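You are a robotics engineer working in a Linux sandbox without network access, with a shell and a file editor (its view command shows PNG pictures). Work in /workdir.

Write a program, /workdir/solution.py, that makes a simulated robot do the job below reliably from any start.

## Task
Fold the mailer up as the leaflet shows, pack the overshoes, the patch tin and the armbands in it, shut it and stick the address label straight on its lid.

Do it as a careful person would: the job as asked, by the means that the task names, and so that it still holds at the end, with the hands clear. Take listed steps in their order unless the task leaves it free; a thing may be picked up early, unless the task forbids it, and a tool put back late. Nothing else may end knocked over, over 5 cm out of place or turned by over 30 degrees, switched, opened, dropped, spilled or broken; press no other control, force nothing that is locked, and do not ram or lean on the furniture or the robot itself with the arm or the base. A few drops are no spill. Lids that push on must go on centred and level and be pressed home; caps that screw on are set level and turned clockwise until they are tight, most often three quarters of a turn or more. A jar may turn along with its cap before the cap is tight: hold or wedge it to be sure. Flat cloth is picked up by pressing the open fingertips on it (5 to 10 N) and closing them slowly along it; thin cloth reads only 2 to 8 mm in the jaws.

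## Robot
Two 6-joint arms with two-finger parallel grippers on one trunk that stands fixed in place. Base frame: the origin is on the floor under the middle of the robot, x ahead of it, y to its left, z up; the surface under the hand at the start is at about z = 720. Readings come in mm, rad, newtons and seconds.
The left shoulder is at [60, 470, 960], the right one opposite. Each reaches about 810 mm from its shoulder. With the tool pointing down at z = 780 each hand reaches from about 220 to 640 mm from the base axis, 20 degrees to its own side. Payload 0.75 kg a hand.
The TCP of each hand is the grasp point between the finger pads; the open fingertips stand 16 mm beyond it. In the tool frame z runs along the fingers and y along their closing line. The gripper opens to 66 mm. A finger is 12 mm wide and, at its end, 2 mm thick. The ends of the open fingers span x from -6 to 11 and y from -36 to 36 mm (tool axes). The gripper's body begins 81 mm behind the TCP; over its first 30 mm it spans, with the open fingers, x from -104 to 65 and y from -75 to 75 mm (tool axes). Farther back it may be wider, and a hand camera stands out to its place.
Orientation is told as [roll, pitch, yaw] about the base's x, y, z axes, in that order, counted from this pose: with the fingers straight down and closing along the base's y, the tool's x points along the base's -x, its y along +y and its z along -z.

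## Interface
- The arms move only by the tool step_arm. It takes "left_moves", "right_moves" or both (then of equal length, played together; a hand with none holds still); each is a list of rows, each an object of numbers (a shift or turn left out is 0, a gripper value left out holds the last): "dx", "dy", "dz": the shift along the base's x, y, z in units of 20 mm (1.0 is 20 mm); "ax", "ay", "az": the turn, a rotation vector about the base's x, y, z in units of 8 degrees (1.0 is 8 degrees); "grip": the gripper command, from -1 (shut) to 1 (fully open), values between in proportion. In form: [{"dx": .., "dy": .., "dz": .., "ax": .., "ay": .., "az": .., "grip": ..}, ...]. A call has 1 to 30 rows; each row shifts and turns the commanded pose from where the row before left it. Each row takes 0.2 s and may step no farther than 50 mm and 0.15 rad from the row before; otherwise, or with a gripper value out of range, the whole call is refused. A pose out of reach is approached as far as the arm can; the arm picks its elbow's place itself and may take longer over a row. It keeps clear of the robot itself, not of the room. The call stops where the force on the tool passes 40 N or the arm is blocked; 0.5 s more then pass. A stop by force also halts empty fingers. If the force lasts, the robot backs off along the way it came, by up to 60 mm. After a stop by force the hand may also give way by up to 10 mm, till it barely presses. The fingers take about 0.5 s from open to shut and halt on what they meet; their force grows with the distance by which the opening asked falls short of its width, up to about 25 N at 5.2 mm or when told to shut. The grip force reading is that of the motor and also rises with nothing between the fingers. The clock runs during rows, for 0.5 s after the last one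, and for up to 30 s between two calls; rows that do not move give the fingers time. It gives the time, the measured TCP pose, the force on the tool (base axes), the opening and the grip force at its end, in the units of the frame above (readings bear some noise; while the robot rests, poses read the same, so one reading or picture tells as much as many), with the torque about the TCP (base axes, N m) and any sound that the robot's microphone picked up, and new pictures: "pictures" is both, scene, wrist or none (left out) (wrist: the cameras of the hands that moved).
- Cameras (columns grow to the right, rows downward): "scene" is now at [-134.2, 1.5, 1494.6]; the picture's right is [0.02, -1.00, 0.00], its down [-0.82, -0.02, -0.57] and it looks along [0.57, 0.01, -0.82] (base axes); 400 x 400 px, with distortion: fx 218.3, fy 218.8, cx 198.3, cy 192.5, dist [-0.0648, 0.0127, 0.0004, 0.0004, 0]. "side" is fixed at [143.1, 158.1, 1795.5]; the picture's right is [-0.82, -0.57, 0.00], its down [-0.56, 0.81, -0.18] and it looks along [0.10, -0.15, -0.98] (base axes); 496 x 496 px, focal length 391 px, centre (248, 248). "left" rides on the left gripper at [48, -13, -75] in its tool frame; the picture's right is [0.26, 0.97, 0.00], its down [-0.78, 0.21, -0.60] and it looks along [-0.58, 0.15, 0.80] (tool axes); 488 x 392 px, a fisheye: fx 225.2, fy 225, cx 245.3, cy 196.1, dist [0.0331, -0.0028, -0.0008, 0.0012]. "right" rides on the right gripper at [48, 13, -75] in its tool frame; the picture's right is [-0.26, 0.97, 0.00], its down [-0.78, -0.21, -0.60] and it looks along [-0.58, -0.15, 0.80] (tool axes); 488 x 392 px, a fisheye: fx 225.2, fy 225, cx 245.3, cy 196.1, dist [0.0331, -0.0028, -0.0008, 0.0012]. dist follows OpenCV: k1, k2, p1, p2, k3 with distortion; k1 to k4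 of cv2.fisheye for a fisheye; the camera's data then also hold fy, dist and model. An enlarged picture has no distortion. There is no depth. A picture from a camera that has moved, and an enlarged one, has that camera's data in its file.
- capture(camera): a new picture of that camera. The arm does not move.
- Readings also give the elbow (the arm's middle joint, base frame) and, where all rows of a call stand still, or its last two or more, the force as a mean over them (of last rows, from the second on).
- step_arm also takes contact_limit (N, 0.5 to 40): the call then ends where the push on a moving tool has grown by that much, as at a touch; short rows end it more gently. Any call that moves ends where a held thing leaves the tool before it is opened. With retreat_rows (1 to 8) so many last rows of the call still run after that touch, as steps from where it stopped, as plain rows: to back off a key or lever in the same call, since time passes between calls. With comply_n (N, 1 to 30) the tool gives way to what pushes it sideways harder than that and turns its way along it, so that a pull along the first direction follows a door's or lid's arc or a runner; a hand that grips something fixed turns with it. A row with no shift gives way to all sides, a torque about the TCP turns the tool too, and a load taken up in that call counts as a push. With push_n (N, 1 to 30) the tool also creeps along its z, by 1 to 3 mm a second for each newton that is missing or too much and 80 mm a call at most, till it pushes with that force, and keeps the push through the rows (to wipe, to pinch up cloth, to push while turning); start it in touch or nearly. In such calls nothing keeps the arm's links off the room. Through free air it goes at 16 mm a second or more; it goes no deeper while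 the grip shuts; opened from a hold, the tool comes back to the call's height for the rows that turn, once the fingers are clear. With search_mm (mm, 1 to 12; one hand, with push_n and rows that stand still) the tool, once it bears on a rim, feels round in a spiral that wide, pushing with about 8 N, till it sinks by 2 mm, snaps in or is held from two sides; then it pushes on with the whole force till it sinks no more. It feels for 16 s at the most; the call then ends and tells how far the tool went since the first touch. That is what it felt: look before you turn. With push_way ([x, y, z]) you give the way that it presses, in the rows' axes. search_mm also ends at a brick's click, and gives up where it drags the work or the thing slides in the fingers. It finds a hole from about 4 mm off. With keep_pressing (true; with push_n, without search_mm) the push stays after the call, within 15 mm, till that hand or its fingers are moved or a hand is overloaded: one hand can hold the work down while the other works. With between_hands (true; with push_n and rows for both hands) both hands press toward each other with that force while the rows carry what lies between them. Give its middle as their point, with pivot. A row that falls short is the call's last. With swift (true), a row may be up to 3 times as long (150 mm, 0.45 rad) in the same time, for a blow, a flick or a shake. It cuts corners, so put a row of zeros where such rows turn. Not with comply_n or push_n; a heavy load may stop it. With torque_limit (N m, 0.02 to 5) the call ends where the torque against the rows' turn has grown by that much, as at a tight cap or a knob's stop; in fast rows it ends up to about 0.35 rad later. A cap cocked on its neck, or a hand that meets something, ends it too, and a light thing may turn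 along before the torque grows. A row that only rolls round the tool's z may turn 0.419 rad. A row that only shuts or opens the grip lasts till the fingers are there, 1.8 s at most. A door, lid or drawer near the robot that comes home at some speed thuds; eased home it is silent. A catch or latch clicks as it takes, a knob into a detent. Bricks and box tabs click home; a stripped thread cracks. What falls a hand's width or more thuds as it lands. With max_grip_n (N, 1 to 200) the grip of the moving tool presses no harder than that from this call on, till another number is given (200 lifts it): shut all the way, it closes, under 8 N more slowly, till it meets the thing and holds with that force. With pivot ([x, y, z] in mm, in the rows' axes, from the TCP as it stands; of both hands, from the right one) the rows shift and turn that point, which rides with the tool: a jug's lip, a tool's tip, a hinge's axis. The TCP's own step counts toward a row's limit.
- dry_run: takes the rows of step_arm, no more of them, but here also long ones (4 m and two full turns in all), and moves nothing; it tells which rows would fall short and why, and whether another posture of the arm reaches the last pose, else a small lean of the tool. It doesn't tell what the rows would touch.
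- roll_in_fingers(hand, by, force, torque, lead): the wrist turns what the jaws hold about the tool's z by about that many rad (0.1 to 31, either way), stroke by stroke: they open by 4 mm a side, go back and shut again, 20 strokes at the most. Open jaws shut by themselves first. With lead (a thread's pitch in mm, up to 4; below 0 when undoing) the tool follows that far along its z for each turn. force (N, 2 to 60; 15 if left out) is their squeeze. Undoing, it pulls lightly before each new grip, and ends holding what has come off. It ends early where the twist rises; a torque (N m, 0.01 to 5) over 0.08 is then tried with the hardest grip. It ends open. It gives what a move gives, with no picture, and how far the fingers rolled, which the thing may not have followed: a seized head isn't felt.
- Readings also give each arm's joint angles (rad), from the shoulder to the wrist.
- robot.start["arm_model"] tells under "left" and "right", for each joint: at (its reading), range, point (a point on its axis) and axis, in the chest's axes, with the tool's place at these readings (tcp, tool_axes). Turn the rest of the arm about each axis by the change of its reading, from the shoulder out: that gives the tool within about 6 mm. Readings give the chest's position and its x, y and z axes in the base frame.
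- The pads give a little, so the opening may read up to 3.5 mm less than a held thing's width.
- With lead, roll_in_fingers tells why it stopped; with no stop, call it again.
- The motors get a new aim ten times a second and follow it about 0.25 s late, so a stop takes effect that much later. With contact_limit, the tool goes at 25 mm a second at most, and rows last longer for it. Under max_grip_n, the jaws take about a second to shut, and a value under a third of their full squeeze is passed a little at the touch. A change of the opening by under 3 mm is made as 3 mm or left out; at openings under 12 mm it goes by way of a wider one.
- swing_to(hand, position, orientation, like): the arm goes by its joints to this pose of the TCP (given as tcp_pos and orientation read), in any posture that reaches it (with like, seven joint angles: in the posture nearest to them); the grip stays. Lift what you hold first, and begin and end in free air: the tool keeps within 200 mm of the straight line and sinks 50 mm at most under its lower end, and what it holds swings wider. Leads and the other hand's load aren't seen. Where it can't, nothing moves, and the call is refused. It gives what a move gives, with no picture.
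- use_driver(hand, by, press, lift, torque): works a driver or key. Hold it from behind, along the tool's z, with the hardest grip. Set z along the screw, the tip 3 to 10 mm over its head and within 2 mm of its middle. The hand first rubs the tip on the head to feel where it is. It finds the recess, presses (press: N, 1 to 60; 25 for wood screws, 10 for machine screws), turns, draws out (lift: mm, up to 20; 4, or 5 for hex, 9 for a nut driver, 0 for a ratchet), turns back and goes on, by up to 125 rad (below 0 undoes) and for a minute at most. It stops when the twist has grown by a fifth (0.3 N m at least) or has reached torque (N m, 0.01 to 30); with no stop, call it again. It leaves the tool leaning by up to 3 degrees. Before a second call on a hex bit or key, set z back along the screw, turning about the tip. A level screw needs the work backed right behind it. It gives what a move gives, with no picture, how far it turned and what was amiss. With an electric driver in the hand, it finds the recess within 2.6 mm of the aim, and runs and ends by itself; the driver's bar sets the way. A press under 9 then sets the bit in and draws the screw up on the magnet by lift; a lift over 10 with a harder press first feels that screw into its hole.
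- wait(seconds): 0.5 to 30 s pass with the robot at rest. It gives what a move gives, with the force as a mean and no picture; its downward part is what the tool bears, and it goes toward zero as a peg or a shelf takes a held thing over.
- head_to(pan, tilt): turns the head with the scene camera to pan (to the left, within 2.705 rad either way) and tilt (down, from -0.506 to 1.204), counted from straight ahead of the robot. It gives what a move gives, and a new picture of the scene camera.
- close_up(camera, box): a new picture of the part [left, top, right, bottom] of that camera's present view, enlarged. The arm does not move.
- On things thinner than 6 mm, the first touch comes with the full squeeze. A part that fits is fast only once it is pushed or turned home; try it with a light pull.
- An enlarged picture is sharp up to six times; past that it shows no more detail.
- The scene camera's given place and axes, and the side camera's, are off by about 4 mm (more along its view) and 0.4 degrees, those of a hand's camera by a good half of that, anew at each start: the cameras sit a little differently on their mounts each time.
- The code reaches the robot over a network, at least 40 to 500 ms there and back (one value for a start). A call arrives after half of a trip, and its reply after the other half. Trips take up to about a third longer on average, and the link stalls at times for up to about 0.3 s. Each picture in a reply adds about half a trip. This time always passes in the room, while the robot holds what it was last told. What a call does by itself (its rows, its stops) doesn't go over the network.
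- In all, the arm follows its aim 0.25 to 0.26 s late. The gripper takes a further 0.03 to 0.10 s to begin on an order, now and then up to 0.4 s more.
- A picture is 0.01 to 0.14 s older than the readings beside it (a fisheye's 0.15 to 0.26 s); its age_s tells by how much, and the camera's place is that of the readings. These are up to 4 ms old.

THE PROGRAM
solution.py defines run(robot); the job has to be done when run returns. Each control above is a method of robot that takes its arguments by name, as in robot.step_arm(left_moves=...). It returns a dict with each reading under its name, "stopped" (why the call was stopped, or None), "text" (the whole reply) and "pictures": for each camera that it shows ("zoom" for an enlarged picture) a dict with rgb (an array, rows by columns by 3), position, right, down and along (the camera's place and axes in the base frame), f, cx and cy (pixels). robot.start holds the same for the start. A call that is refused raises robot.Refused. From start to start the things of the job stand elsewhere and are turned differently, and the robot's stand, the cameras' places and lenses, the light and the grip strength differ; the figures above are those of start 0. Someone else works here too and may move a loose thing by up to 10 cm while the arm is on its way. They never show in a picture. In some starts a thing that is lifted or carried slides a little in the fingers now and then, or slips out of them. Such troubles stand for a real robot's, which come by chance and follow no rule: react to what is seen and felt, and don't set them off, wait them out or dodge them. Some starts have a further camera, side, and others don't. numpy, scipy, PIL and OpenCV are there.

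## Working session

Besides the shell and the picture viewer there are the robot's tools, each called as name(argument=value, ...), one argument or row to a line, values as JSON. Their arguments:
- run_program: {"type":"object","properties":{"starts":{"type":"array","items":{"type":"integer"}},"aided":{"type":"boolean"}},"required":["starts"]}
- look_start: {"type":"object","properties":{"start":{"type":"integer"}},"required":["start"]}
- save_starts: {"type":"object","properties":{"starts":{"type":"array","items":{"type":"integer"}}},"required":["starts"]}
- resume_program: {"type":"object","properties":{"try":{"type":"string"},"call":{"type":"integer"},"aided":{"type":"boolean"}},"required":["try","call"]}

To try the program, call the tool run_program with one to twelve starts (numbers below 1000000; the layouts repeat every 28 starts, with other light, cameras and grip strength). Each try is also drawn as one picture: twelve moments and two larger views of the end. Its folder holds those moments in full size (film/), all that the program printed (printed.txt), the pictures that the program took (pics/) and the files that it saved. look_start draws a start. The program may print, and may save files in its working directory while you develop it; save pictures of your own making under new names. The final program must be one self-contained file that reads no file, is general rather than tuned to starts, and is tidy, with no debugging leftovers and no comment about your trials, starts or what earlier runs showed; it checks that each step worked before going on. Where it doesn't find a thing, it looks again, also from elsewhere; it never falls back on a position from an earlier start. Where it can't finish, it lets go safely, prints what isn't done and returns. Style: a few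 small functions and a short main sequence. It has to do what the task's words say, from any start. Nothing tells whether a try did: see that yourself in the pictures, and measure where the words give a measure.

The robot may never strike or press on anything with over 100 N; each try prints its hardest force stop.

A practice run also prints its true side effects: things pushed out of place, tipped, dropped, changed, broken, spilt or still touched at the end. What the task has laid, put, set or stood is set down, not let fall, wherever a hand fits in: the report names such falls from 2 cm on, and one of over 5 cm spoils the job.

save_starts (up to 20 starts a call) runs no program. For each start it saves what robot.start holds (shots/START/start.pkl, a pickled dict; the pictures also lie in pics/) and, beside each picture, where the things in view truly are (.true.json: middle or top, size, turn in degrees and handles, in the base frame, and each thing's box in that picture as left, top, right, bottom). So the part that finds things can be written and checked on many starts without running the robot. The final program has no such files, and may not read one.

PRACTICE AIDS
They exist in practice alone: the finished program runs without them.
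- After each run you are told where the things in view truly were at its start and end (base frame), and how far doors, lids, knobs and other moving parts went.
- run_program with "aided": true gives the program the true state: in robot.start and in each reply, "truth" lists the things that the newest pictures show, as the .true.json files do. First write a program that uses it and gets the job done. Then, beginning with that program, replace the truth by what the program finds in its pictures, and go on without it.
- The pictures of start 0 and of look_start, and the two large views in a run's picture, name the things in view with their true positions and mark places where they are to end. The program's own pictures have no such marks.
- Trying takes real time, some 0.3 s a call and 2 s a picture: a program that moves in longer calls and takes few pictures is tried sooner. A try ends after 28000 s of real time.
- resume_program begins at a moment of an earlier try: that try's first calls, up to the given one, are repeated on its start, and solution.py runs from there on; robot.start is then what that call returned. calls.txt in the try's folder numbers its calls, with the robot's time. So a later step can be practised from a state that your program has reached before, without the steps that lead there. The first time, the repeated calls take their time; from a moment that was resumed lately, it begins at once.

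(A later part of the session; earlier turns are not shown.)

```bash
cd /workdir && ls src tools && wc -l src/*.py && cat src/full.txt && cat src/k_main.py && cat tools/mk.sh
```

```text
src:
a_kin.py
b_ctl.py
c_vis.py
d_box.py
dev.py
e_look.py
exp.py
f_fold.py
full.txt
g_sides.py
h_pack.py
i_lid.py
j_label.py
k_main.py

tools:
ed.py
fake.py
findtest.py
g.sh
last.sh
layouts.py
lib0.py
mk.sh
mont.py
plan.py
seestat.py
seetest.py
stiff.py
sv.py
trace.py
truth.py
vis0.py
   96 src/a_kin.py
  229 src/b_ctl.py
  311 src/c_vis.py
  209 src/d_box.py
  180 src/dev.py
  289 src/e_look.py
   11 src/exp.py
  208 src/f_fold.py
  130 src/g_sides.py
  103 src/h_pack.py
  111 src/i_lid.py
  101 src/j_label.py
   34 src/k_main.py
 2012 total
def run(robot):
    robot=Recorder(robot)
    try:
        rig=Rig(robot); rig.angles={}
        rig.blank=calibrate(rig); find_obstacles(rig); checkpoint(rig,'cal')
        lay_straight(rig); checkpoint(rig,'straight')
        raise_back_wall(rig); crease_back_wall(rig); need(rig,back=68); checkpoint(rig,'back')
        lift_front_wall(rig); raise_front_wall(rig); need(rig,front=30); checkpoint(rig,'front')
        for hand in SIDE: fold_back_ear(rig,hand); need(rig,**{hand+' back ear':60})
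        checkpoint(rig,'ears')
        fold_sides(rig)
        set_down_tray(rig)
        for name in GOODS: attempt(rig,pack,name)
        leave(rig,'left'); look(rig)
        checkpoint(rig,'packed')
        close_mailer(rig)
        take_label(rig); checkpoint(rig,'label'); lay_label(rig); rub_label(rig); print('DONE')
    except Exception as e: print(caller_of(e), repr(e)[:150]); note(traceback.format_exc())
    finally: dev_save()
# ---------------------------------------------------------------- the job

def withdraw(rig):
    """Let go of the card and take both hands to rest."""
    for hand, arm in rig.arms.items():
        if np.linalg.norm(arm.pose()[0] - REST[hand][0]) > 30:
            try:
                rig.work(**{hand: arm.pose()})
                if arm.opening < 60 and 0.8 < arm.gap and not any(holds(rig, name) for name in GOODS if hand == "left"):
                    rig.grip(**{hand: 66})
                rig.work(step=10, **{hand: [shifted(backed(arm.pose(), back), vec(0, 0, up)) for back, up in ((35, 5), (50, 70))]})
            except Trouble:
                pass
            rig.swing(**{hand: REST[hand]})


def attempt(rig, step, *args):
    """Do a step, and anew from a safe pose if it goes wrong."""
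    for _ in range(2):
        try:
            return step(rig, *args)
        except Trouble as why:
            print(f"{step.__name__}: {why}; trying again"); note('AGAIN', caller_of(why), why)
            withdraw(rig)
            look(rig)
    return step(rig, *args)


def need(rig, **least):
    """Make sure that creases stand at least at these angles."""
    for name, angle in least.items():
        if rig.angles.get(name, 0) < angle:
            raise Trouble(f"the {name} stands at only {rig.angles.get(name, 0):.0f} degrees")

cd /workdir; cat src/[a-z]_*.py src/dev.py src/exp.py > solution.py; python3 -c "import ast;ast.parse(open('solution.py').read())"
```

```bash
cd /workdir && cat src/a_kin.py src/b_ctl.py
```

```text
import cv2
import numpy as np
from scipy.ndimage import map_coordinates
from scipy.optimize import least_squares
from scipy.spatial.transform import Rotation

# ---------------------------------------------------------------- kinematics

SIDE = {"right": 1, "left": -1}
DOWN = np.diag([-1.0, 1.0, -1.0])                       # tool axes with the fingers straight down
FLANGE = np.array([[0, 0, 1], [0, 1, 0], [-1, 0, 0.0]])  # tool axes in the last link's axes
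TIP = np.array([3.8, 0.0, 16.0])                        # middle of the fingers' ends, from the TCP
HAND = 199.7                                            # wrist to TCP
LIMITS = np.array([[-3.0, -1.75, 0.7, -2.93, 0.2, -2.93], [3.0, 1.18, 3.05, 2.93, 2.14, 2.93]])
FRICTION = np.radians([0.18, 1.08, 0.56, 0.25, 0.25, 0.2])  # how far each joint trails its command
STIFFNESS = 1000.0 * np.array([130, 280, 440, 120, 150, 30])   # of the joints, N mm per rad
TABLE = 720.0


class Trouble(Exception):
    """A step could not be done."""


class Slipped(Trouble):
    """A move ended because something left the fingers."""


def vec(*a):
    return np.array(a, float)


def unit(v):
    return v / (np.linalg.norm(v, axis=-1, keepdims=True) + 1e-12)


def rot_x(a):
    c, s = np.cos(a), np.sin(a)
    return np.array([[1, 0, 0], [0, c, -s], [0, s, c]])


def rot_y(a):
    c, s = np.cos(a), np.sin(a)
    return np.array([[c, 0, s], [0, 1, 0], [-s, 0, c]])


def rot_z(a):
    c, s = np.cos(a), np.sin(a)
    return np.array([[c, -s, 0], [s, c, 0], [0, 0, 1]])


def turn(w):
    return cv2.Rodrigues(np.asarray(w, float))[0]


def turn_of(R):
    return Rotation.from_matrix(R).as_rotvec()


def tool(toward=0.0, lean=0.0, yaw=None):
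    """Tool axes: fingers down, turned by yaw, then leant so that they point toward an azimuth (degrees)."""
    a = np.radians(toward)
    return turn(np.radians(lean) * vec(np.sin(a), -np.cos(a), 0)) @ rot_z(a if yaw is None else np.radians(yaw)) @ DOWN


def chain(hand, q):
    """TCP, tool axes, and the points and axes of the joints."""
    s = SIDE[hand]
    shoulder = vec(60, -470 * s, 960)
    waist = rot_z(s * q[0])
    elbow = shoulder + waist @ rot_y(q[1]) @ vec(60, 0, 300)
    fore = waist @ rot_y(q[1] + q[2] - np.pi / 2)
    wrist = elbow + 300 * fore[:, 0]
    rolled = fore @ rot_x(s * q[3])
    last = rolled @ rot_y(q[4]) @ rot_x(s * q[5])
    points = np.array([shoulder, shoulder, elbow, wrist, wrist, wrist])
    axes = np.array([s * waist[:, 2], waist[:, 1], waist[:, 1], s * fore[:, 0], rolled[:, 1], s * last[:, 0]])
    return wrist + HAND * last[:, 0], last @ FLANGE, points, axes


def joints_for(hand, tcp, R, near=None):
    """Joint angles for a TCP pose, with the wrist as in 'near' or else bent forward; None if the arm is too short."""
    s = SIDE[hand]
    last = R @ FLANGE.T
    w = tcp - HAND * last[:, 0] - vec(60, -470 * s, 960)
    a, r, upper, bend = np.arctan2(w[1], w[0]), np.hypot(w[0], w[1]), np.hypot(60, 300), np.arctan2(60, 300)
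    d = np.hypot(r, w[2])
    if d > upper + 299:
        return None
    q2 = np.pi / 2 - np.arctan2(w[2], r) - np.arccos((upper**2 + d * d - 300**2) / (2 * upper * d)) - bend
    q3 = np.pi - np.arccos((upper**2 + 300**2 - d * d) / (2 * upper * 300)) + bend
    M = (rot_z(a) @ rot_y(q2 + q3 - np.pi / 2)).T @ last
    both = [vec(s * a, q2, q3, s * np.arctan2(g * M[1, 0], -g * M[2, 0]), g * np.arccos(np.clip(M[0, 0], -1, 1)),
                s * np.arctan2(g * M[0, 1], g * M[0, 2])) for g in (1, -1)]
    return both[0] if near is None else min(both, key=lambda q: np.abs(q - near)[3:].sum())


# ---------------------------------------------------------------- moving the arms

class Arm:
    """One arm: where its fingertips truly are, and what to command so that they get to a goal."""

    def __init__(self, hand, reply):
        self.hand = hand
        self.set_errors(np.zeros(18))
        self.opening = 66.0
        self.q = np.delete(reply[hand + "_joint angles"], 2)
        self.command = (reply[hand + "_tcp_pos"] + vec(0, 0, 4), DOWN)
        self.drift = np.zeros(6)        # what the joints' commands are off by, learned in free motion
        self.bent = np.zeros(6)         # what they are ahead by in order to exert a force
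        self.read(reply)
        self.aim = self.q
        self.goal = self.pose()
        self.sure = True                # whether the commanded pose is known exactly

    def read(self, reply):
        tcp = np.array(reply[self.hand + "_tcp_pos"])
        R = Rotation.from_euler("xyz", reply[self.hand + "_orientation"]).as_matrix() @ DOWN
        told = np.delete(reply[self.hand + "_joint angles"], 2)
        fine = joints_for(self.hand, tcp, R, told)
        self.q = told if fine is None or np.abs(fine - told).max() > 0.02 else fine
        self.gap = reply[self.hand + "_opening"]
        self.force = np.array(reply[self.hand + "_force"])

    def set_errors(self, errors):
        """Joint offsets, shift and turn of the arm's foot, shift and turn of its camera (mm, degrees)."""
        self.offsets, self.mount = np.radians(errors[:6]), errors[12:]
        self.foot_turn = turn(np.radians(errors[9:12]))
        foot = vec(60, -470 * SIDE[self.hand], 960)
        self.foot_shift = errors[6:9] + foot - self.foot_turn @ foot

    def pose(self, q=None):
        """True place of the fingertips and true tool axes."""
        tcp, R = chain(self.hand, (self.q if q is None else q) + self.offsets)[:2]
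        return self.foot_turn @ (tcp + R @ TIP) + self.foot_shift, self.foot_turn @ R

    def solve(self, p, R, near=None):
        """Joint readings that put the fingertips here, leant a little where the joints ask for it; None if out of reach."""
        back = self.foot_turn.T
        q = joints_for(self.hand, back @ (p - R @ TIP - self.foot_shift), back @ R)
        if q is not None:
            q = q - self.offsets
            if np.all((q > LIMITS[0]) & (q < LIMITS[1])) and (near is None or np.abs(q - near).max() < 1.5):
                return q
        if near is None:
            out = unit((p - vec(60, -470 * SIDE[self.hand], 0)) * [1, 1, 0])
            near = q if q is not None else self.solve(p - 40 * out, R)

        def misfit(q):
            at, axes = self.pose(q)
            return np.r_[at - p, 10 * turn_of(axes @ R.T), 0.3 * (q - near)]

        if near is not None:
            fit = least_squares(misfit, np.clip(near, LIMITS[0] + 1e-3, LIMITS[1] - 1e-3), bounds=LIMITS, x_scale=0.1, max_nfev=25)
            if np.linalg.norm(fit.fun[:3]) < 1 and np.linalg.norm(fit.fun[3:6]) < 5:
                return fit.x

    def joints(self, pose, near=None):
        q = self.solve(*pose[:2], near)
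        if q is None:
            raise Trouble(f"the {self.hand} hand cannot reach {pose[0].round()}")
        return q

    def slack(self):
        """By how much each joint's command leads the joint."""
        told = joints_for(self.hand, *self.command, self.q)
        return np.zeros(6) if told is None else told - self.q - self.drift - self.bent

    def commands(self, path):
        """Command poses for a path of joint angles and fingertip forces: each joint is led by its friction and its load."""
        lead, before, out = np.clip(self.slack(), -FRICTION, FRICTION), self.q + self.bent, []
        for q, force in path:
            tcp, _, points, axes = chain(self.hand, q)
            give = np.cross(axes, tcp - points) / STIFFNESS[:, None]
            self.bent = give @ force
            bias = 5 * (give[:, :2] @ force[:2]) * [1, 0, 1, 1, 1, 1] + [0, force[2] < -1, 0, 0, 0, 0]
            lead = np.clip(lead + 12 * (q + self.bent - before) + bias, -FRICTION, FRICTION)
            before = q + self.bent
            out.append(chain(self.hand, before + lead + self.drift)[:2])
        self.lead, self.aim = lead, path[-1][0]
        return out

    def learn(self):
        """After a free motion: put what is left of the error down to the commands."""
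        slack = self.slack()
        sliding = np.abs(self.lead) > 0.99 * FRICTION
        extra = np.where(sliding, slack - self.lead, slack - np.clip(slack, -FRICTION, FRICTION))
        self.drift += 0.8 * np.clip(extra, -0.03, 0.03)


def load(pose):
    """The force that a pose is to be held with; a pose is a place, tool axes and perhaps a force."""
    return pose[2] if len(pose) > 2 else np.zeros(3)


def between(a, b, t):
    return a[0] + t * (b[0] - a[0]), turn(t * turn_of(b[1] @ a[1].T)) @ a[1], load(a) + t * (load(b) - load(a))


def apart(a, b):
    return np.linalg.norm(np.r_[b[0] - a[0], 1.3 * (load(b) - load(a))]), np.linalg.norm(turn_of(b[1] @ a[1].T))


class Rig:
    """The robot, moved by true fingertip poses."""

    def __init__(self, robot):
        self.robot = robot
        self.arms = {hand: Arm(hand, robot.start) for hand in SIDE}
        self.clicks = 0

    def call(self, name, **args):
        try:
            reply = getattr(self.robot, name)(**args)
        except self.robot.Refused as why:
            raise Trouble(f"{name} was refused: {why}")
        self.clicks += sum(line.count("click") for line in reply["text"].splitlines() if line.startswith("heard"))
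        if "left_tcp_pos" in reply:
            for arm in self.arms.values():
                arm.read(reply)
        return reply

    def play(self, paths, jaws={}):
        """Send joint paths of equal length, one row for each point; jaws gives openings to reach on the way."""
        poses = {hand: self.arms[hand].commands(path) for hand, path in paths.items()}
        rows = {hand: [] for hand in paths}
        at = {hand: self.arms[hand].command for hand in paths}
        count = len(next(iter(poses.values())))
        for k in range(count):
            for hand, mm in jaws.items():
                self.arms[hand].opening += (mm - self.arms[hand].opening) / (count - k)
            gaps = [apart(at[hand], poses[hand][k]) for hand in paths]
            parts = int(max(max(d / 48, a / 0.145) for d, a in gaps)) + 1
            for hand in paths:
                shift, spin = poses[hand][k][0] - at[hand][0], turn_of(poses[hand][k][1] @ at[hand][1].T)
                values = np.r_[shift / 20 / parts, np.degrees(spin) / 8 / parts, self.arms[hand].opening / 33 - 1]
                rows[hand] += [dict(zip(("dx", "dy", "dz", "ax", "ay", "az", "grip"), values.tolist()))] * parts
                at[hand] = poses[hand][k]
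        for k in range(0, len(next(iter(rows.values()))), 30):
            reply = self.call("step_arm", **{hand + "_moves": r[k:k + 30] for hand, r in rows.items()})
            if reply["stopped"] or "out of reach" in reply["text"]:
                for hand in SIDE if reply["stopped"] else paths:
                    arm = self.arms[hand]
                    arm.command, arm.goal, arm.aim = chain(hand, arm.q)[:2], arm.pose(), arm.q
                    arm.drift, arm.bent, arm.sure = np.zeros(6), np.zeros(6), False
                why = str(reply["stopped"] or "out of reach")
                raise (Slipped if "left the tool" in why else Trouble)("the arm was stopped: " + why)
        for hand in paths:
            self.arms[hand].command = at[hand]
        return reply

    def move(self, step=20.0, free=True, jaws={}, **ways):
        """Move hands along straight lines through fingertip poses; each hand gets equally many."""
        ways = {hand: [self.arms[hand].goal] + (w if isinstance(w, list) else [w]) for hand, w in ways.items()}
        paths = {hand: [] for hand in ways}
        for k in range(1, len(next(iter(ways.values())))):
            gaps = [apart(w[k - 1], w[k]) for w in ways.values()]
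            n = int(max(max(d / step, a / min(0.13, step / 100)) for d, a in gaps)) + 1
            t = 0.0
            while t < 0.9999:
                now = {hand: paths[hand][-1][0] if paths[hand] else self.arms[hand].aim for hand in ways}
                for part in (1 / n, 0.5 / n, 0.25 / n):
                    later = min(1.0, t + part)
                    then = {hand: self.arms[hand].joints(between(w[k - 1], w[k], later), now[hand]) for hand, w in ways.items()}
                    if max(np.abs(then[hand] - now[hand]).max() for hand in ways) < 0.2:
                        break
                t = later
                for hand, w in ways.items():
                    paths[hand].append((then[hand], between(w[k - 1], w[k], t)[2]))
        reply = self.play(paths, jaws)
        for hand, w in ways.items():
            self.arms[hand].goal = w[-1]
            if free is True or (free and hand in free):
                self.arms[hand].learn()
        return reply

    def work(self, step=8.0, jaws={}, **ways):
        """Move hands that are in touch with card, which may come and go between their fingers."""
        ends = {hand: arm.goal for hand, arm in self.arms.items()}
        ends.update({hand: w[-1] if isinstance(w, list) else w for hand, w in ways.items()})
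        for _ in range(4):
            try:
                return self.move(step, False, jaws, **ways)
            except Slipped:
                ways = ends

    def pin_command(self, hand):
        """A stop leaves the commanded pose known only roughly; give it anew."""
        arm = self.arms[hand]
        if not arm.sure:
            tcp, R = chain(hand, arm.q)[:2]
            self.call("swing_to", hand=hand, position=(tcp + [0, 0, 4]).tolist(),
                      orientation=Rotation.from_matrix(R @ DOWN).as_euler("xyz").tolist(), like=np.insert(arm.q, 2, 0).tolist())
            arm.command, arm.drift, arm.sure = (tcp + [0, 0, 4], R), np.zeros(6), True

    def swing(self, **goals):
        """Move hands through free air by their joints, with the wrist in its usual posture."""
        for hand in goals:
            self.pin_command(hand)
        ends = {hand: self.arms[hand].joints(goal) for hand, goal in goals.items()}
        n = int(max(np.max(np.abs(q - self.arms[hand].q) / [0.07, 0.07, 0.08, 0.13, 0.13, 0.13])
                    for hand, q in ends.items())) + 1
        self.play({hand: [(q, np.zeros(3)) for q in np.linspace(self.arms[hand].q, end, n + 1)[1:]] for hand, end in ends.items()})
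        for hand, goal in goals.items():
            self.arms[hand].goal = goal
            self.arms[hand].learn()

    def miss(self, hand):
        return self.arms[hand].pose()[0] - self.arms[hand].goal[0]

    def settle(self, *hands, within=1.0, tries=4):
        """Correct free hands until they are at their goals."""
        for _ in range(tries):
            off = [hand for hand in hands if np.linalg.norm(self.miss(hand)) > within]
            if not off:
                return
            self.move(**{hand: self.arms[hand].goal for hand in off})

    def grip(self, force=200, **openings):
        """Set the jaws' opening in mm and their greatest force, with the arms at rest."""
        for hand, mm in openings.items():
            self.arms[hand].opening = float(np.clip(mm, 0, 66))
        return self.call("step_arm", **{hand + "_moves": [{"grip": self.arms[hand].opening / 33 - 1}] * 2
                                        for hand in openings}, max_grip_n=force)
```

```bash
cd /workdir && cat src/c_vis.py
```

```text
# ---------------------------------------------------------------- cameras and edges

AXES = ("right", "down", "along")


def project(pic, points):
    """Pixel positions of points."""
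    d = np.asarray(points, float) - pic["position"]
    x, y, z = (d @ pic[k] for k in AXES)
    k = pic.get("dist")
    if pic.get("model") == "fisheye":
        r = np.hypot(x, y) + 1e-9
        t = np.arctan2(r, z)
        s = t * (1 + t**2 * (k[0] + t**2 * (k[1] + t**2 * (k[2] + t**2 * k[3])))) / r
    else:
        z = np.maximum(z, 1e-3)
        r2 = np.minimum((x * x + y * y) / (z * z), 3.0)
        s = (1.0 if k is None else 1 + r2 * (k[0] + r2 * k[1])) / z
    return np.stack([pic["cx"] + pic["f"] * s * x, pic["cy"] + pic.get("fy", pic["f"]) * s * y], -1)


def nudged(pic, by):
    """The same picture with its camera shifted (mm) and turned (degrees)."""
    R = turn(np.radians(by[3:6]))
    return {**pic, "position": pic["position"] + by[:3], **{k: R @ pic[k] for k in AXES}}


def carried(pic, pose):
    """A picture whose camera is given in the frame 'pose', with the camera in the outer frame."""
    return {**pic, "position": pose[0] + pose[1] @ pic["position"], **{k: pose[1] @ pic[k] for k in AXES}}


def inverse(pose):
    return -pose[1].T @ pose[0], pose[1].T


def sample(image, at):
    """Image values at pixel positions; NaN outside."""
    if image.ndim == 3:
        return np.stack([sample(image[..., k], at) for k in range(image.shape[2])], -1)
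    return map_coordinates(image, [at[..., 1], at[..., 0]], order=1, cval=np.nan)


def smooth(pic):
    if "smooth" not in pic:
        pic["smooth"] = cv2.GaussianBlur(pic["rgb"].astype(np.float32), (0, 0), 0.7)
    return pic["smooth"]


def tealness(rgb):
    """About 0.25 on the card, near 0 on grey and black things, about -0.35 on wood."""
    return (rgb[..., 1] - rgb[..., 0]) / (rgb[..., 1] + rgb[..., 0] + 12)


def seek_edges(pic, points, along, outward, reach, score):
    """Search across model edges for the best step in the picture: its place, the direction searched, and success."""
    at = project(pic, points)
    t = project(pic, points + along) - at
    n = unit(np.c_[t[:, 1], -t[:, 0]])
    n *= np.where(((project(pic, points + outward) - at) * n).sum(1) < 0, -1, 1)[:, None]
    s = np.arange(-reach - 3, reach + 3.1, 0.5)
    strip = sample(smooth(pic), at[:, None] + s[:, None] * n[:, None])
    s = s[6:-6]
    step = np.nan_to_num(score(strip[:, :-12], strip[:, 4:-8], strip[:, 8:-4], strip[:, 12:]))
    step *= 1 - 0.4 * np.abs(s) / reach
    best = step.max(1)
    weight = np.maximum(step - 0.6 * best[:, None], 0) * (np.abs(s - s[step.argmax(1), None]) < 2)
    return at + ((weight @ s) / (weight.sum(1) + 1e-9))[:, None] * n, n, best > 1


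def card_to_wood(deep, inner, outer, far):
    return (tealness(inner) - tealness(outer)) / 0.1 * (tealness(deep) > 0.08) * (tealness(far) < -0.12)


def dark_to_light(deep, inner, outer, far):
    return np.linalg.norm(outer - inner, axis=-1) / 10 * (deep.max(-1) < 100) * (outer.max(-1) > inner.max(-1))


def fit_edges(views, guess, spread, reaches, score):
    """Fit parameters to edges. views(x) lists (picture, points, along, outward); spread is the guess's uncertainty.

    Gives the parameters, the square root of their information, and the count of edge points that agree."""
    x = guess = np.array(guess, float)
    for reach in reaches:
        found = [seek_edges(*view, reach, score) for view in views(x)]

        def misfit(x):
            off = [((project(view[0], view[1][ok]) - at[ok]) * n[ok]).sum(1) for view, (at, n, ok) in zip(views(x), found)]
            return np.concatenate(off)

        for _ in range(3):
            off = misfit(x)
            slope = np.stack([(misfit(x + 0.01 * e) - off) / 0.01 for e in np.eye(len(x))], 1)
            weight = 1 / np.sqrt(1 + (off / max(0.5, reach / 5)) ** 2)
            A = np.vstack([slope * weight[:, None], np.diag(1 / np.asarray(spread, float))])
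            x = x - np.linalg.lstsq(A, np.r_[off * weight, (x - guess) / spread], rcond=None)[0]
    return x, np.linalg.qr(slope * weight[:, None], mode="r"), int((np.abs(misfit(x)) < 1).sum())


def grid(middle, half, cell, z):
    """Points of a level oblong, indexed [x, y]."""
    x, y = np.meshgrid(*[np.arange(-h, h + 0.1, cell) for h in half], indexing="ij")
    return np.stack([x + middle[0], y + middle[1], np.full_like(x, z)], -1)


def colours(pic, points):
    return sample(smooth(pic), project(pic, points))


def oblong(length, width):
    return vec((1, 1), (1, -1), (-1, -1), (-1, 1)) * [length / 2, width / 2]


def disc(radius):
    return cv2.getStructuringElement(cv2.MORPH_ELLIPSE, (2 * round(radius) + 1,) * 2)


def search(points, votes, outline, yaws, ring):
    """The place on a grid where an outline has most votes inside and fewest in a ring round it, and how well it fits."""
    cell = np.linalg.norm(points[1, 0] - points[0, 0])
    half = int((np.linalg.norm(outline, axis=1).max() + ring) / cell) + 1
    votes = np.pad(cv2.GaussianBlur(np.float32(votes), (0, 0), 0.3 * ring / cell), half)
    best = (-np.inf,)
    for yaw in yaws:
        shape = np.zeros((2 * half + 1,) * 2, np.uint8)
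        corners = outline @ rot_z(np.radians(yaw))[:2, :2].T / cell + half
        cv2.fillPoly(shape, [np.int32(np.round(16 * corners[:, ::-1]))], 1, shift=4)
        pattern = np.float32(2.0 * shape - cv2.dilate(shape, disc(ring / cell)))
        match = cv2.matchTemplate(votes, pattern, cv2.TM_CCORR) / np.abs(pattern).sum()
        i, j = np.unravel_index(match.argmax(), match.shape)
        best = max(best, (match[i, j], *points[i, j, :2], yaw))
    return vec(*best[1:]), best[0]


def scene_zoom(rig, point, half):
    """An enlarged picture of the head's camera around a point, with its calibrated pose."""
    whole = rig.scene
    u, v = project(whole, point)
    size = whole["rgb"].shape[0]
    w = np.clip(whole["f"] * half / ((point - whole["position"]) @ whole["along"]), size / 12, size / 2)
    u, v = np.clip([u, v], w, size - w)
    box = [int(round(k)) for k in (u - w, v - w, u + w, v + w)]
    return nudged(rig.call("close_up", camera="scene", box=box)["pictures"]["zoom"], rig.scene_error)


def hand_picture(rig, hand):
    """A picture of a hand's camera, with the camera given from the fingertips in tool axes."""
    reply = rig.call("wait", seconds=0.5)
    pic = rig.call("capture", camera=hand)["pictures"][hand]
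    R = Rotation.from_euler("xyz", reply[hand + "_orientation"]).as_matrix() @ DOWN
    return carried(pic, inverse((reply[hand + "_tcp_pos"] + R @ TIP, R)))


def hand_look(rig, hand):
    """A picture of a hand's camera, with its calibrated pose and with the fingers blotted out."""
    arm = rig.arms[hand]
    pic = nudged(hand_picture(rig, hand), arm.mount)
    blot_fingers(pic, arm.gap)
    return carried(pic, arm.pose())


def blot_fingers(pic, gap):
    for s in (1, -1):
        corners = [(x, s * (gap / 2 + y), -d) for d in range(-2, 63, 8) for x in (-6.5 - 0.36 * d, 6.5 + 0.2 * d) for y in (-1.5, 4 + 0.42 * d)]
        cv2.fillConvexPoly(smooth(pic), cv2.convexHull(np.int32(project(pic, corners))), (np.nan,) * 3)


# ---------------------------------------------------------------- the flat blank, and calibration on it

SHEET = 722.0   # height at which the flat card's edges show
HALF_CUT = [(0, -106), (5.2, -107.1), (9.1, -111.1), (11.2, -116.7), (90, -116.7), (92, -114.5), (114.7, -113),
            (139.3, -98.6), (139.3, -61.1), (135.5, -57), (156.7, -55.4), (156.8, -51.2), (223.4, -48), (223.5, -39),
            (226.4, -36.5), (226.4, -20), (223.5, -17), (223.5, 17), (226.4, 20), (226.4, 36.5), (223.5, 39),
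            (223.4, 48), (156.8, 51.2), (156.7, 55.4), (135.5, 57), (139.3, 61.1), (139.3, 98.8), (114.8, 113),
            (91.7, 114.7), (90.5, 120.6), (99.4, 124.3), (108, 130), (118.2, 139.8), (127.6, 151.5), (135.6, 164),
            (135.5, 195.5), (82.8, 214.7), (82.6, 221.6), (77.2, 222), (77.1, 256.7), (75.6, 263.9), (71.7, 270.1),
            (64, 276), (55.8, 277.8)]
CUT = np.array(HALF_CUT + [(-u, v) for u, v in HALF_CUT[:0:-1]], float)
SLOTS = [np.array([(84.1, 17.1), (84.1, 39.5), (88.8, 39.5), (88.8, 17.1)]) * [a, b] for a in (1, -1) for b in (1, -1)]


def place_of(x, y, yaw, z=TABLE):
    """Frame of the mailer: u to its right, v toward the lid, w up from the table; yaw in degrees."""
    return vec(x, y, z), rot_z(np.radians(yaw))


def rim(polygon, step=4.0, hole=False):
    """Points along a flat polygon's sides, with the sides' directions and outward normals."""
    after = np.roll(polygon, -1, 0)
    sense = np.sign((polygon[:, 0] * after[:, 1] - after[:, 0] * polygon[:, 1]).sum()) * (-1 if hole else 1)
    rows = []
    for a, b in zip(polygon, after):
        n, t = int(np.linalg.norm(b - a) / step), unit(b - a)
        rows += [[(*(a + (k + 0.5) / n * (b - a)), 0), (*t, 0), (t[1] * sense, -t[0] * sense, 0)] for k in range(n)]
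    return np.array(rows).transpose(1, 0, 2)


def put(edges, pose):
    return edges[0] @ pose[1].T + pose[0], edges[1] @ pose[1].T, edges[2] @ pose[1].T


BLANK_EDGES = np.concatenate([rim(CUT)] + [rim(slot, hole=True) for slot in SLOTS], 1)


def finger_edges(gap):
    """The three straight outlines of each finger that its camera sees, from the fingertips."""
    lines = [((4.87, 2.5, 0), (8.2, 16.8, -40), (1, 1, 0)), ((4.87, 0, 0), (-9.7, 0, 0), (0, -1, 1)),
             ((-4.84, 0, 0), (-17.9, 4.9, -50), (-1, -1, 0))]
    rows = [np.array([vec(*a) + t * vec(*d) + [0, gap / 2, 0], unit(vec(*d)), unit(vec(*n))]) * [1, s, 1]
            for s in (1, -1) for a, d, n in lines for t in np.linspace(0.15, 0.9, 7)]
    return np.array(rows).transpose(1, 0, 2)


def search_blank(pic):
    """Rough place of the flat blank in a picture, and how well it fits."""
    points = grid((400, 0), (450, 650), 5, SHEET)
    teal = tealness(colours(pic, points))
    return search(points, (teal > 0.08) * 1.0 - (teal < -0.12), CUT, range(-180, 180, 3), 15)


def fit_blank(pics, guess, reaches=(10, 5, 3)):
    def views(x):
        return [(pic, *put(BLANK_EDGES, place_of(*x, SHEET))) for pic in pics]
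    x, _, count = fit_edges(views, guess, [20, 20, 8], reaches, card_to_wood)
    return x, count


def camera_on_blank(pics, blank, spread, reaches):
    """Pose of a camera in the blank's frame, from its pictures of the blank, and that pose's weight."""
    pics = [carried(pic, inverse(place_of(*blank, SHEET))) for pic in pics]
    x, weight, count = fit_edges(lambda x: [(nudged(pic, x), *BLANK_EDGES) for pic in pics], np.zeros(6), spread,
                                 reaches, card_to_wood)
    return (nudged(pics[0], x), weight) if count > 70 else None


def camera_misfit(pic, blank, seen):
    pic = carried(pic, inverse(place_of(*blank, SHEET)))
    axes, seen_axes = (np.stack([p[k] for k in AXES], 1) for p in (pic, seen[0]))
    off = np.r_[pic["position"] - seen[0]["position"], np.degrees(turn_of(axes @ seen_axes.T))]
    noise = np.diag([0.3, 0.3, 0.3, 0.1, 0.1, 0.1]) ** 2 + np.linalg.inv(seen[1].T @ seen[1] + 1e-6 * np.eye(6))
    return np.linalg.solve(np.linalg.cholesky(noise), off)


def solve_errors(rig, blank, scene_pics, shots):
    """One fit of the blank's place and of the errors of both arms and all cameras. shots: (hand, q, gap, picture)."""
    scene = camera_on_blank(scene_pics, blank, [8, 8, 8, 0.8, 0.8, 0.8], (6, 3, 3))
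    seen, mounts = [], {}
    for hand, arm in rig.arms.items():
        own = [(q, gap, pic) for h, q, gap, pic in shots if h == hand]
        mounts[hand] = fit_edges(lambda x: [(nudged(pic, x), *finger_edges(gap)) for _, gap, pic in own], np.zeros(6),
                                 [4, 4, 4, 0.3, 0.3, 0.3], (14, 6, 3), dark_to_light)[:2]
        for q, _, pic in own:
            fit = camera_on_blank([carried(nudged(pic, mounts[hand][0]), arm.pose(q))], blank, [15, 15, 15, 5, 5, 5],
                                  (40, 25, 12, 6, 3, 3))
            if fit:
                seen.append((hand, q, pic, fit))
    if scene is None or any(sum(s[0] == hand for s in seen) < 4 for hand in SIDE):
        return None
    spread = np.r_[[30, 30, 10], [4, 4, 4, 0.4, 0.4, 0.4], ([1.5, 1, 1, 4, 3, 3] + [4] * 3 + [0.5] * 3 + [3] * 3 + [0.3] * 3) * 2]
    start = np.r_[blank, np.zeros(42)]

    def misfit(x):
        out = [(x - start) / spread, camera_misfit(nudged(scene_pics[0], x[3:9]), x[:3], scene)]
        for k, (hand, arm) in enumerate(rig.arms.items()):
            arm.set_errors(x[9 + 18 * k:27 + 18 * k])
            out.append(mounts[hand][1] @ (arm.mount - mounts[hand][0]) / 2)
        for hand, q, pic, fit in seen:
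            arm = rig.arms[hand]
            out.append(camera_misfit(carried(nudged(pic, arm.mount), arm.pose(q)), x[:3], fit))
        return np.concatenate(out)

    x = least_squares(misfit, start, x_scale=spread, max_nfev=8).x
    x = least_squares(misfit, x, x_scale=spread, loss="soft_l1", f_scale=2, max_nfev=8).x
    left_over = np.sqrt(np.mean(misfit(x)[len(x):] ** 2))
    rig.scene_error = x[3:9]
    note("calibration", len(seen), round(left_over, 2), x[:9], "\n", x[9:27], "\n", x[27:])
    return x[:3] if left_over < 3 else None


REST = {"left": (vec(255, 540, 960), tool()), "right": (vec(255, -540, 960), tool())}
# fingertips from the blank's middle (x, y to the hand's own side, z), and the tool's azimuth, lean and yaw
SURVEY = [((70, 170, 170), (0, 0, 0)), ((40, 130, 130), (110, 35, 60)), ((30, 90, 110), (70, 22, 110)),
          ((60, 150, 120), (120, 45, 140)), ((110, 130, 150), (10, 30, 40)), ((90, 100, 120), (60, 20, -30)),
          ((40, 170, 200), (60, 0, 70))]


def calibrate(rig):
    """Find the blank and take the arms' and cameras' errors from pictures of it."""
    rig.swing(**REST)
    rig.scene = rig.call("head_to", pan=0.0, tilt=1.0)["pictures"]["scene"]
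    rig.scene_error = np.zeros(6)
    blank, match = search_blank(scene_zoom(rig, vec(380, 0, TABLE), 480))
    note("search", blank, match)
    at, R = place_of(*blank)
    blank, _ = fit_blank([scene_zoom(rig, at + R @ vec(0, 80, 0), 290)], blank)
    tiles = [scene_zoom(rig, at + R @ vec(u, v, 0), 150) for u, v in ((-120, 10), (120, 10), (0, 190))]
    shots = []
    for hand, s in SIDE.items():
        for (x, y, z), (toward, lean, yaw) in SURVEY:
            goal = vec(320 + x, 0.5 * blank[1] - s * y, TABLE + z), tool(s * toward, lean, s * yaw)
            if rig.arms[hand].solve(*goal) is not None:
                rig.swing(**{hand: goal})
                pic = hand_picture(rig, hand)
                shots.append((hand, rig.arms[hand].q, rig.arms[hand].gap, pic))
        rig.swing(**{hand: REST[hand]})
    blank = solve_errors(rig, blank, tiles, shots)
    for arm in rig.arms.values():
        arm.goal = arm.pose()
    return blank
```

```bash
cd /workdir && cat src/d_box.py
```

```text
# ---------------------------------------------------------------- the mailer's panels

MID = 1.5       # height of the card's middle above the table


def both_halves(half):
    return half + [(-u, v) for u, v in half[::-1]]


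def make_panels():
    """Each panel: its parent, a point on its crease, the crease's axis, and its outline as it lies flat."""
    panels = {
        "base": (None, (0, 0), (1, 0), both_halves([(93.3, -54), (93.3, 54)])),
        "front": ("base", (0, -54), (-1, 0), both_halves([(5.2, -107.1), (9.1, -111.1), (11.2, -116.7), (90, -116.7), (90, -54)])),
        "back": ("base", (0, 54), (1, 0), both_halves([(90, 54), (90, 117)])),
        "lid": ("back", (0, 117), (1, 0), both_halves([(82.3, 117), (82.3, 221.5)])),
        "flap": ("lid", (0, 221.5), (1, 0), both_halves([(77.2, 221.5), (77.1, 256.7), (75.6, 263.9), (71.7, 270.1), (64, 276), (55.8, 277.8)]))}
    ear = [(90, 57), (135.5, 57), (139.3, 61.1), (139.3, 98.7), (114.8, 113), (90, 114.7)]
    sides = {
        "front ear": ("front", 90, [(u, -v) for u, v in ear]),
        "back ear": ("back", 90, ear),
        "wing": ("lid", 82.3, [(82.3, 119), (90.5, 120.6), (99.4, 124.3), (108, 130), (118.2, 139.8), (127.6, 151.5), (135.6, 164),
                               (135.5, 195.5), (82.3, 214.7)]),
        "outer": ("base", 93.3, [(93.3, -55.4), (156.6, -55.4), (156.6, 55.4), (93.3, 55.4)]),
        "top": ("outer", 156.6, [(156.6, -51.2), (163.2, -51), (163.2, 51), (156.6, 51.2)]),
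        "inner": ("top", 163.2, [(163.2, -51), (223.5, -48), (223.5, 48), (163.2, 51)])}
    for hand, s in SIDE.items():
        for name, (parent, u, outline) in sides.items():
            panels[f"{hand} {name}"] = (parent if parent in panels else f"{hand} {parent}", (s * u, 0), (0, -s),
                                        [(s * a, b) for a, b in outline])
    return panels


PANELS = make_panels()


def panel_poses(place, angles):
    """For each panel, the frame that takes its flat coordinates (w = 0 on the card's middle) into the room."""
    poses = {"base": (place[0] + place[1] @ vec(0, 0, MID), place[1])}
    for name, (parent, point, axis, _) in PANELS.items():
        if parent:
            p, R = poses[parent]
            fold = turn(np.radians(angles.get(name, 0.0)) * vec(*axis, 0))
            poses[name] = p + R @ (vec(*point, 0) - fold @ vec(*point, 0)), R @ fold
    return poses


MIRROR = np.diag([1.0, -1.0, 1.0])
OTHER = {"left": "right", "right": "left"}


def spot(rig, hand, point, aim, finger=0, opening=None):
    """Fingertip pose at a point of the mailer, told as for the right hand and mirrored for the left.

    aim is as for tool(), with the lid's direction as azimuth 0; finger (1 or -1) puts that finger's inner edge there."""
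    s, (at, B) = SIDE[hand], place_of(*rig.blank)
    R = aim if np.ndim(aim) == 2 else tool(*aim)
    R = rot_z(np.radians(rig.blank[2] + 90)) @ (R if s == 1 else MIRROR @ R @ MIRROR)
    opening = rig.arms[hand].opening if opening is None else opening
    return at + B @ (vec(*point) * [s, 1, 1]) - R[:, 1] * s * finger * opening / 2, R


def arc(radius, angle, behind=0.0):
    """Distance from a crease and height of a point on a panel that has been raised by an angle."""
    a = np.radians(angle)
    return radius * np.cos(a) + behind * np.sin(a), MID + radius * np.sin(a) - behind * np.cos(a)


def on_panel(name, angles, u, v, w=0.0):
    """Point of a right-hand panel in the mailer's frame, and the panel's turn in the axes of an aim."""
    p, R = panel_poses(place_of(0, 0, 0, 0), angles)[name]
    return p + R @ vec(u, v, w), rot_z(-np.pi / 2) @ R @ rot_z(np.pi / 2)


def shifted(pose, by):
    return pose[0] + by, pose[1]


def pushing(pose, force):
    return pose[0], pose[1], force


def pressing(pose, newtons):
    return pushing(pose, vec(0, 0, -newtons))


def touching(rig, hand, u, v, aim):
    """Pose of shut fingertips that rest on the flat card."""
    p, R = spot(rig, hand, (u, v, 3), aim)
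    return p + [0, 0, 5 * abs(R[2, 0]) + 2.5 * abs(R[2, 1])], R


def press(rig, newtons, **poses):
    """Come down on these poses from above and press."""
    rig.move(**{hand: [shifted(pose, vec(0, 0, z)) for z in (22, 5)] for hand, pose in poses.items()})
    rig.move(step=6, free=False, **{hand: [pressing(pose, 2), pressing(pose, newtons)] for hand, pose in poses.items()})


def backed(pose, mm):
    return shifted(pose, -mm * pose[1][:, 2])


def leave(rig, hand, back=0.0, up=0.0):
    """Draw a hand back along its fingers and upward, and take it aside."""
    rig.move(step=15, **{hand: shifted(backed(rig.arms[hand].pose(), back), vec(0, 0, up))})
    rig.swing(**{hand: spot(rig, hand, (265, -40, 200), (0, 0, 60))})


def hold(rig, hand, u, v, aim, newtons=12.0):
    """Press the card to the table with shut fingertips."""
    rig.grip(**{hand: 0})
    approach(rig, lambda: {hand: shifted(backed(touching(rig, hand, u, v, aim), 50), vec(0, 0, 70))})
    press(rig, newtons, **{hand: touching(rig, hand, u, v, aim)})


def room(rig, place, outline, things=None):
    """How far an outline at a place stays from things, each told as x, y, yaw, length and width."""
    at, B = place_of(*place)
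    points = outline @ B[:2, :2].T + at[:2]
    gaps = []
    for x, y, yaw, length, width in things or rig.obstacles.values():
        off = np.abs((points - [x, y]) @ rot_z(np.radians(yaw))[:2, :2]) - [length / 2, width / 2]
        gaps.append((np.linalg.norm(np.maximum(off, 0), axis=1) + np.minimum(off.max(1), 0)).min())
    return min(gaps)


def best_place(rig, wish, reach, outline, turns=6):
    """The place near a wished one that leaves an outline most room."""
    def worth(place):
        off = np.abs(place - wish)
        return min(room(rig, place, outline), 25) - off @ [0.15, 0.04, 0.4] - 0.15 * max(0, off[1] - 70)
    return max((wish + [x, y, yaw] for x in range(reach[0], reach[1] + 1, 8) for y in range(-160, 200, 4)
                for yaw in range(-turns, turns + 1, 3)), key=worth)


def firm_point(rig, hand):
    """A point of the flat blank on a hand's own side, well away from its cuts."""
    def depth(point):
        return min(14, max(cv2.pointPolygonTest(np.float32(panel[3]), tuple(point), True) for panel in PANELS.values()))
    B = place_of(*rig.blank)[1]
    return max(((B.T @ vec(x, -y * SIDE[hand], 0))[:2] for y in (105, 115, 90, 125, 80) for x in (75, 85, 95, 65)), key=depth)


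def drag(rig, goal, points, outline):
    """Slide the mailer to a place with the shut fingertips of both hands, set on these points of it."""
    def tips(place):
        at, B = place_of(*place)
        return {hand: (at + B @ vec(*points[hand], 3), tool(0, 0, -90 * s)) for hand, s in SIDE.items()}

    def route(by):
        return np.vstack([np.linspace(rig.blank, by, 5)[1:], np.linspace(by, goal, 5)[1:]])

    rig.grip(left=0, right=0)
    approach(rig, lambda: {hand: shifted(pose, vec(0, 0, 100)) for hand, pose in tips(rig.blank).items()})
    middle = (rig.blank + goal) / 2
    turns = (rig.blank[2], middle[2], goal[2])
    by = max((vec(middle[0] + x, middle[1] + y, yaw) for x in (-30, -15, 0, 15, 30) for y in range(-45, 46, 15) for yaw in turns),
             key=lambda by: np.mean([min(room(rig, place, outline), 15) for place in route(by)]) - 0.01 * np.abs(by - middle).sum())
    note('route', goal, [round(room(rig, place, outline)) for place in route(by)])
    start = tips(rig.blank)
    press(rig, 5, **start)
    first = {hand: rig.arms[hand].pose()[0] - start[hand][0] for hand in SIDE}
    way = [tips(place) for place in route(by)]
    rig.move(step=8, free=False, **{hand: [pressing(w[hand], 5) for w in way] for hand in SIDE})
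    for _ in range(2):
        lag = {hand: (way[-1][hand][0] + first[hand] - rig.arms[hand].pose()[0]) * [1, 1, 0] for hand in SIDE}
        if max(np.linalg.norm(d) for d in lag.values()) > 3:
            rig.move(step=5, free=False, **{hand: pressing(shifted(rig.arms[hand].goal, lag[hand]), 5) for hand in SIDE})
    rig.move(step=10, **{hand: [shifted(rig.arms[hand].pose(), vec(0, 0, z)) for z in (3, 100)] for hand in SIDE})
    rig.blank = np.array(goal, float)


def lift(rig, hand, height=40.0):
    """Raise a hand straight up from where it is."""
    rig.move(step=10, **{hand: shifted(rig.arms[hand].pose(), vec(0, 0, height))})


def pry(rig, name, v, upto):
    """Raise a flat wing or ear of the left half by pushing on its edge, while the right hand holds the card and pushes back."""
    crease, edge = PANELS[name][3][0][0], min(u for u, _ in PANELS[name][3])
    arm, held = rig.arms["left"], rig.arms["right"].goal

    def at(d, z):
        return spot(rig, "left", (d - crease, v, z), (90, 12, 0), -1)

    def squeeze(step, *way):
        rig.move(step, False, left=[pushing(pose, share * push) for pose, share in way],
                 right=[pushing(held, load(held) - 0.6 * share * push) for _, share in way])

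    for _ in range(5):
        radius = crease - edge
        push = 11 * unit((held[0] - at(radius, 0)[0]) * [1, 1, 0])
        rig.move(left=[at(radius + 7, 30), at(radius + 7, 6)])
        unloaded, start = arm.gap, at(radius - 1, 0)
        rig.move(step=3, free=False, left=[pressing(at(radius + 7, 0), 1.2), pressing(start, 1.2), pushing(start, 0.3 * push - [0, 0, 1.2])])
        for share in (1, 1.15, 1.3, 1.45):
            squeeze(3, (start, share))
            if arm.gap - unloaded > 1.8:
                break
        note('push', where(rig, 'left', -1), round(arm.gap - unloaded, 1), share)
        squeeze(2, *[(at(*arc(radius - 1, angle, 1.5)), share) for angle in (5, 10, 15)])
        note('15', where(rig, 'left', -1), round(arm.gap - unloaded, 1))
        squeeze(4, *[(at(*arc(radius - 1, angle, 2)), part * share) for angle, part in zip(np.linspace(22, upto, 4), (0.8, 0.65, 0.5, 0.4))])
        rep(rig,'pried','left',-1)
        squeeze(8, *[(at(*arc(radius + 10, angle)), 0) for angle in (upto - 8, 25)], (at(radius + 25, 50), 0))
        look(rig, name)
        if rig.angles[name] > 14:
            return
    raise Trouble(f"the {name} does not come up")
```

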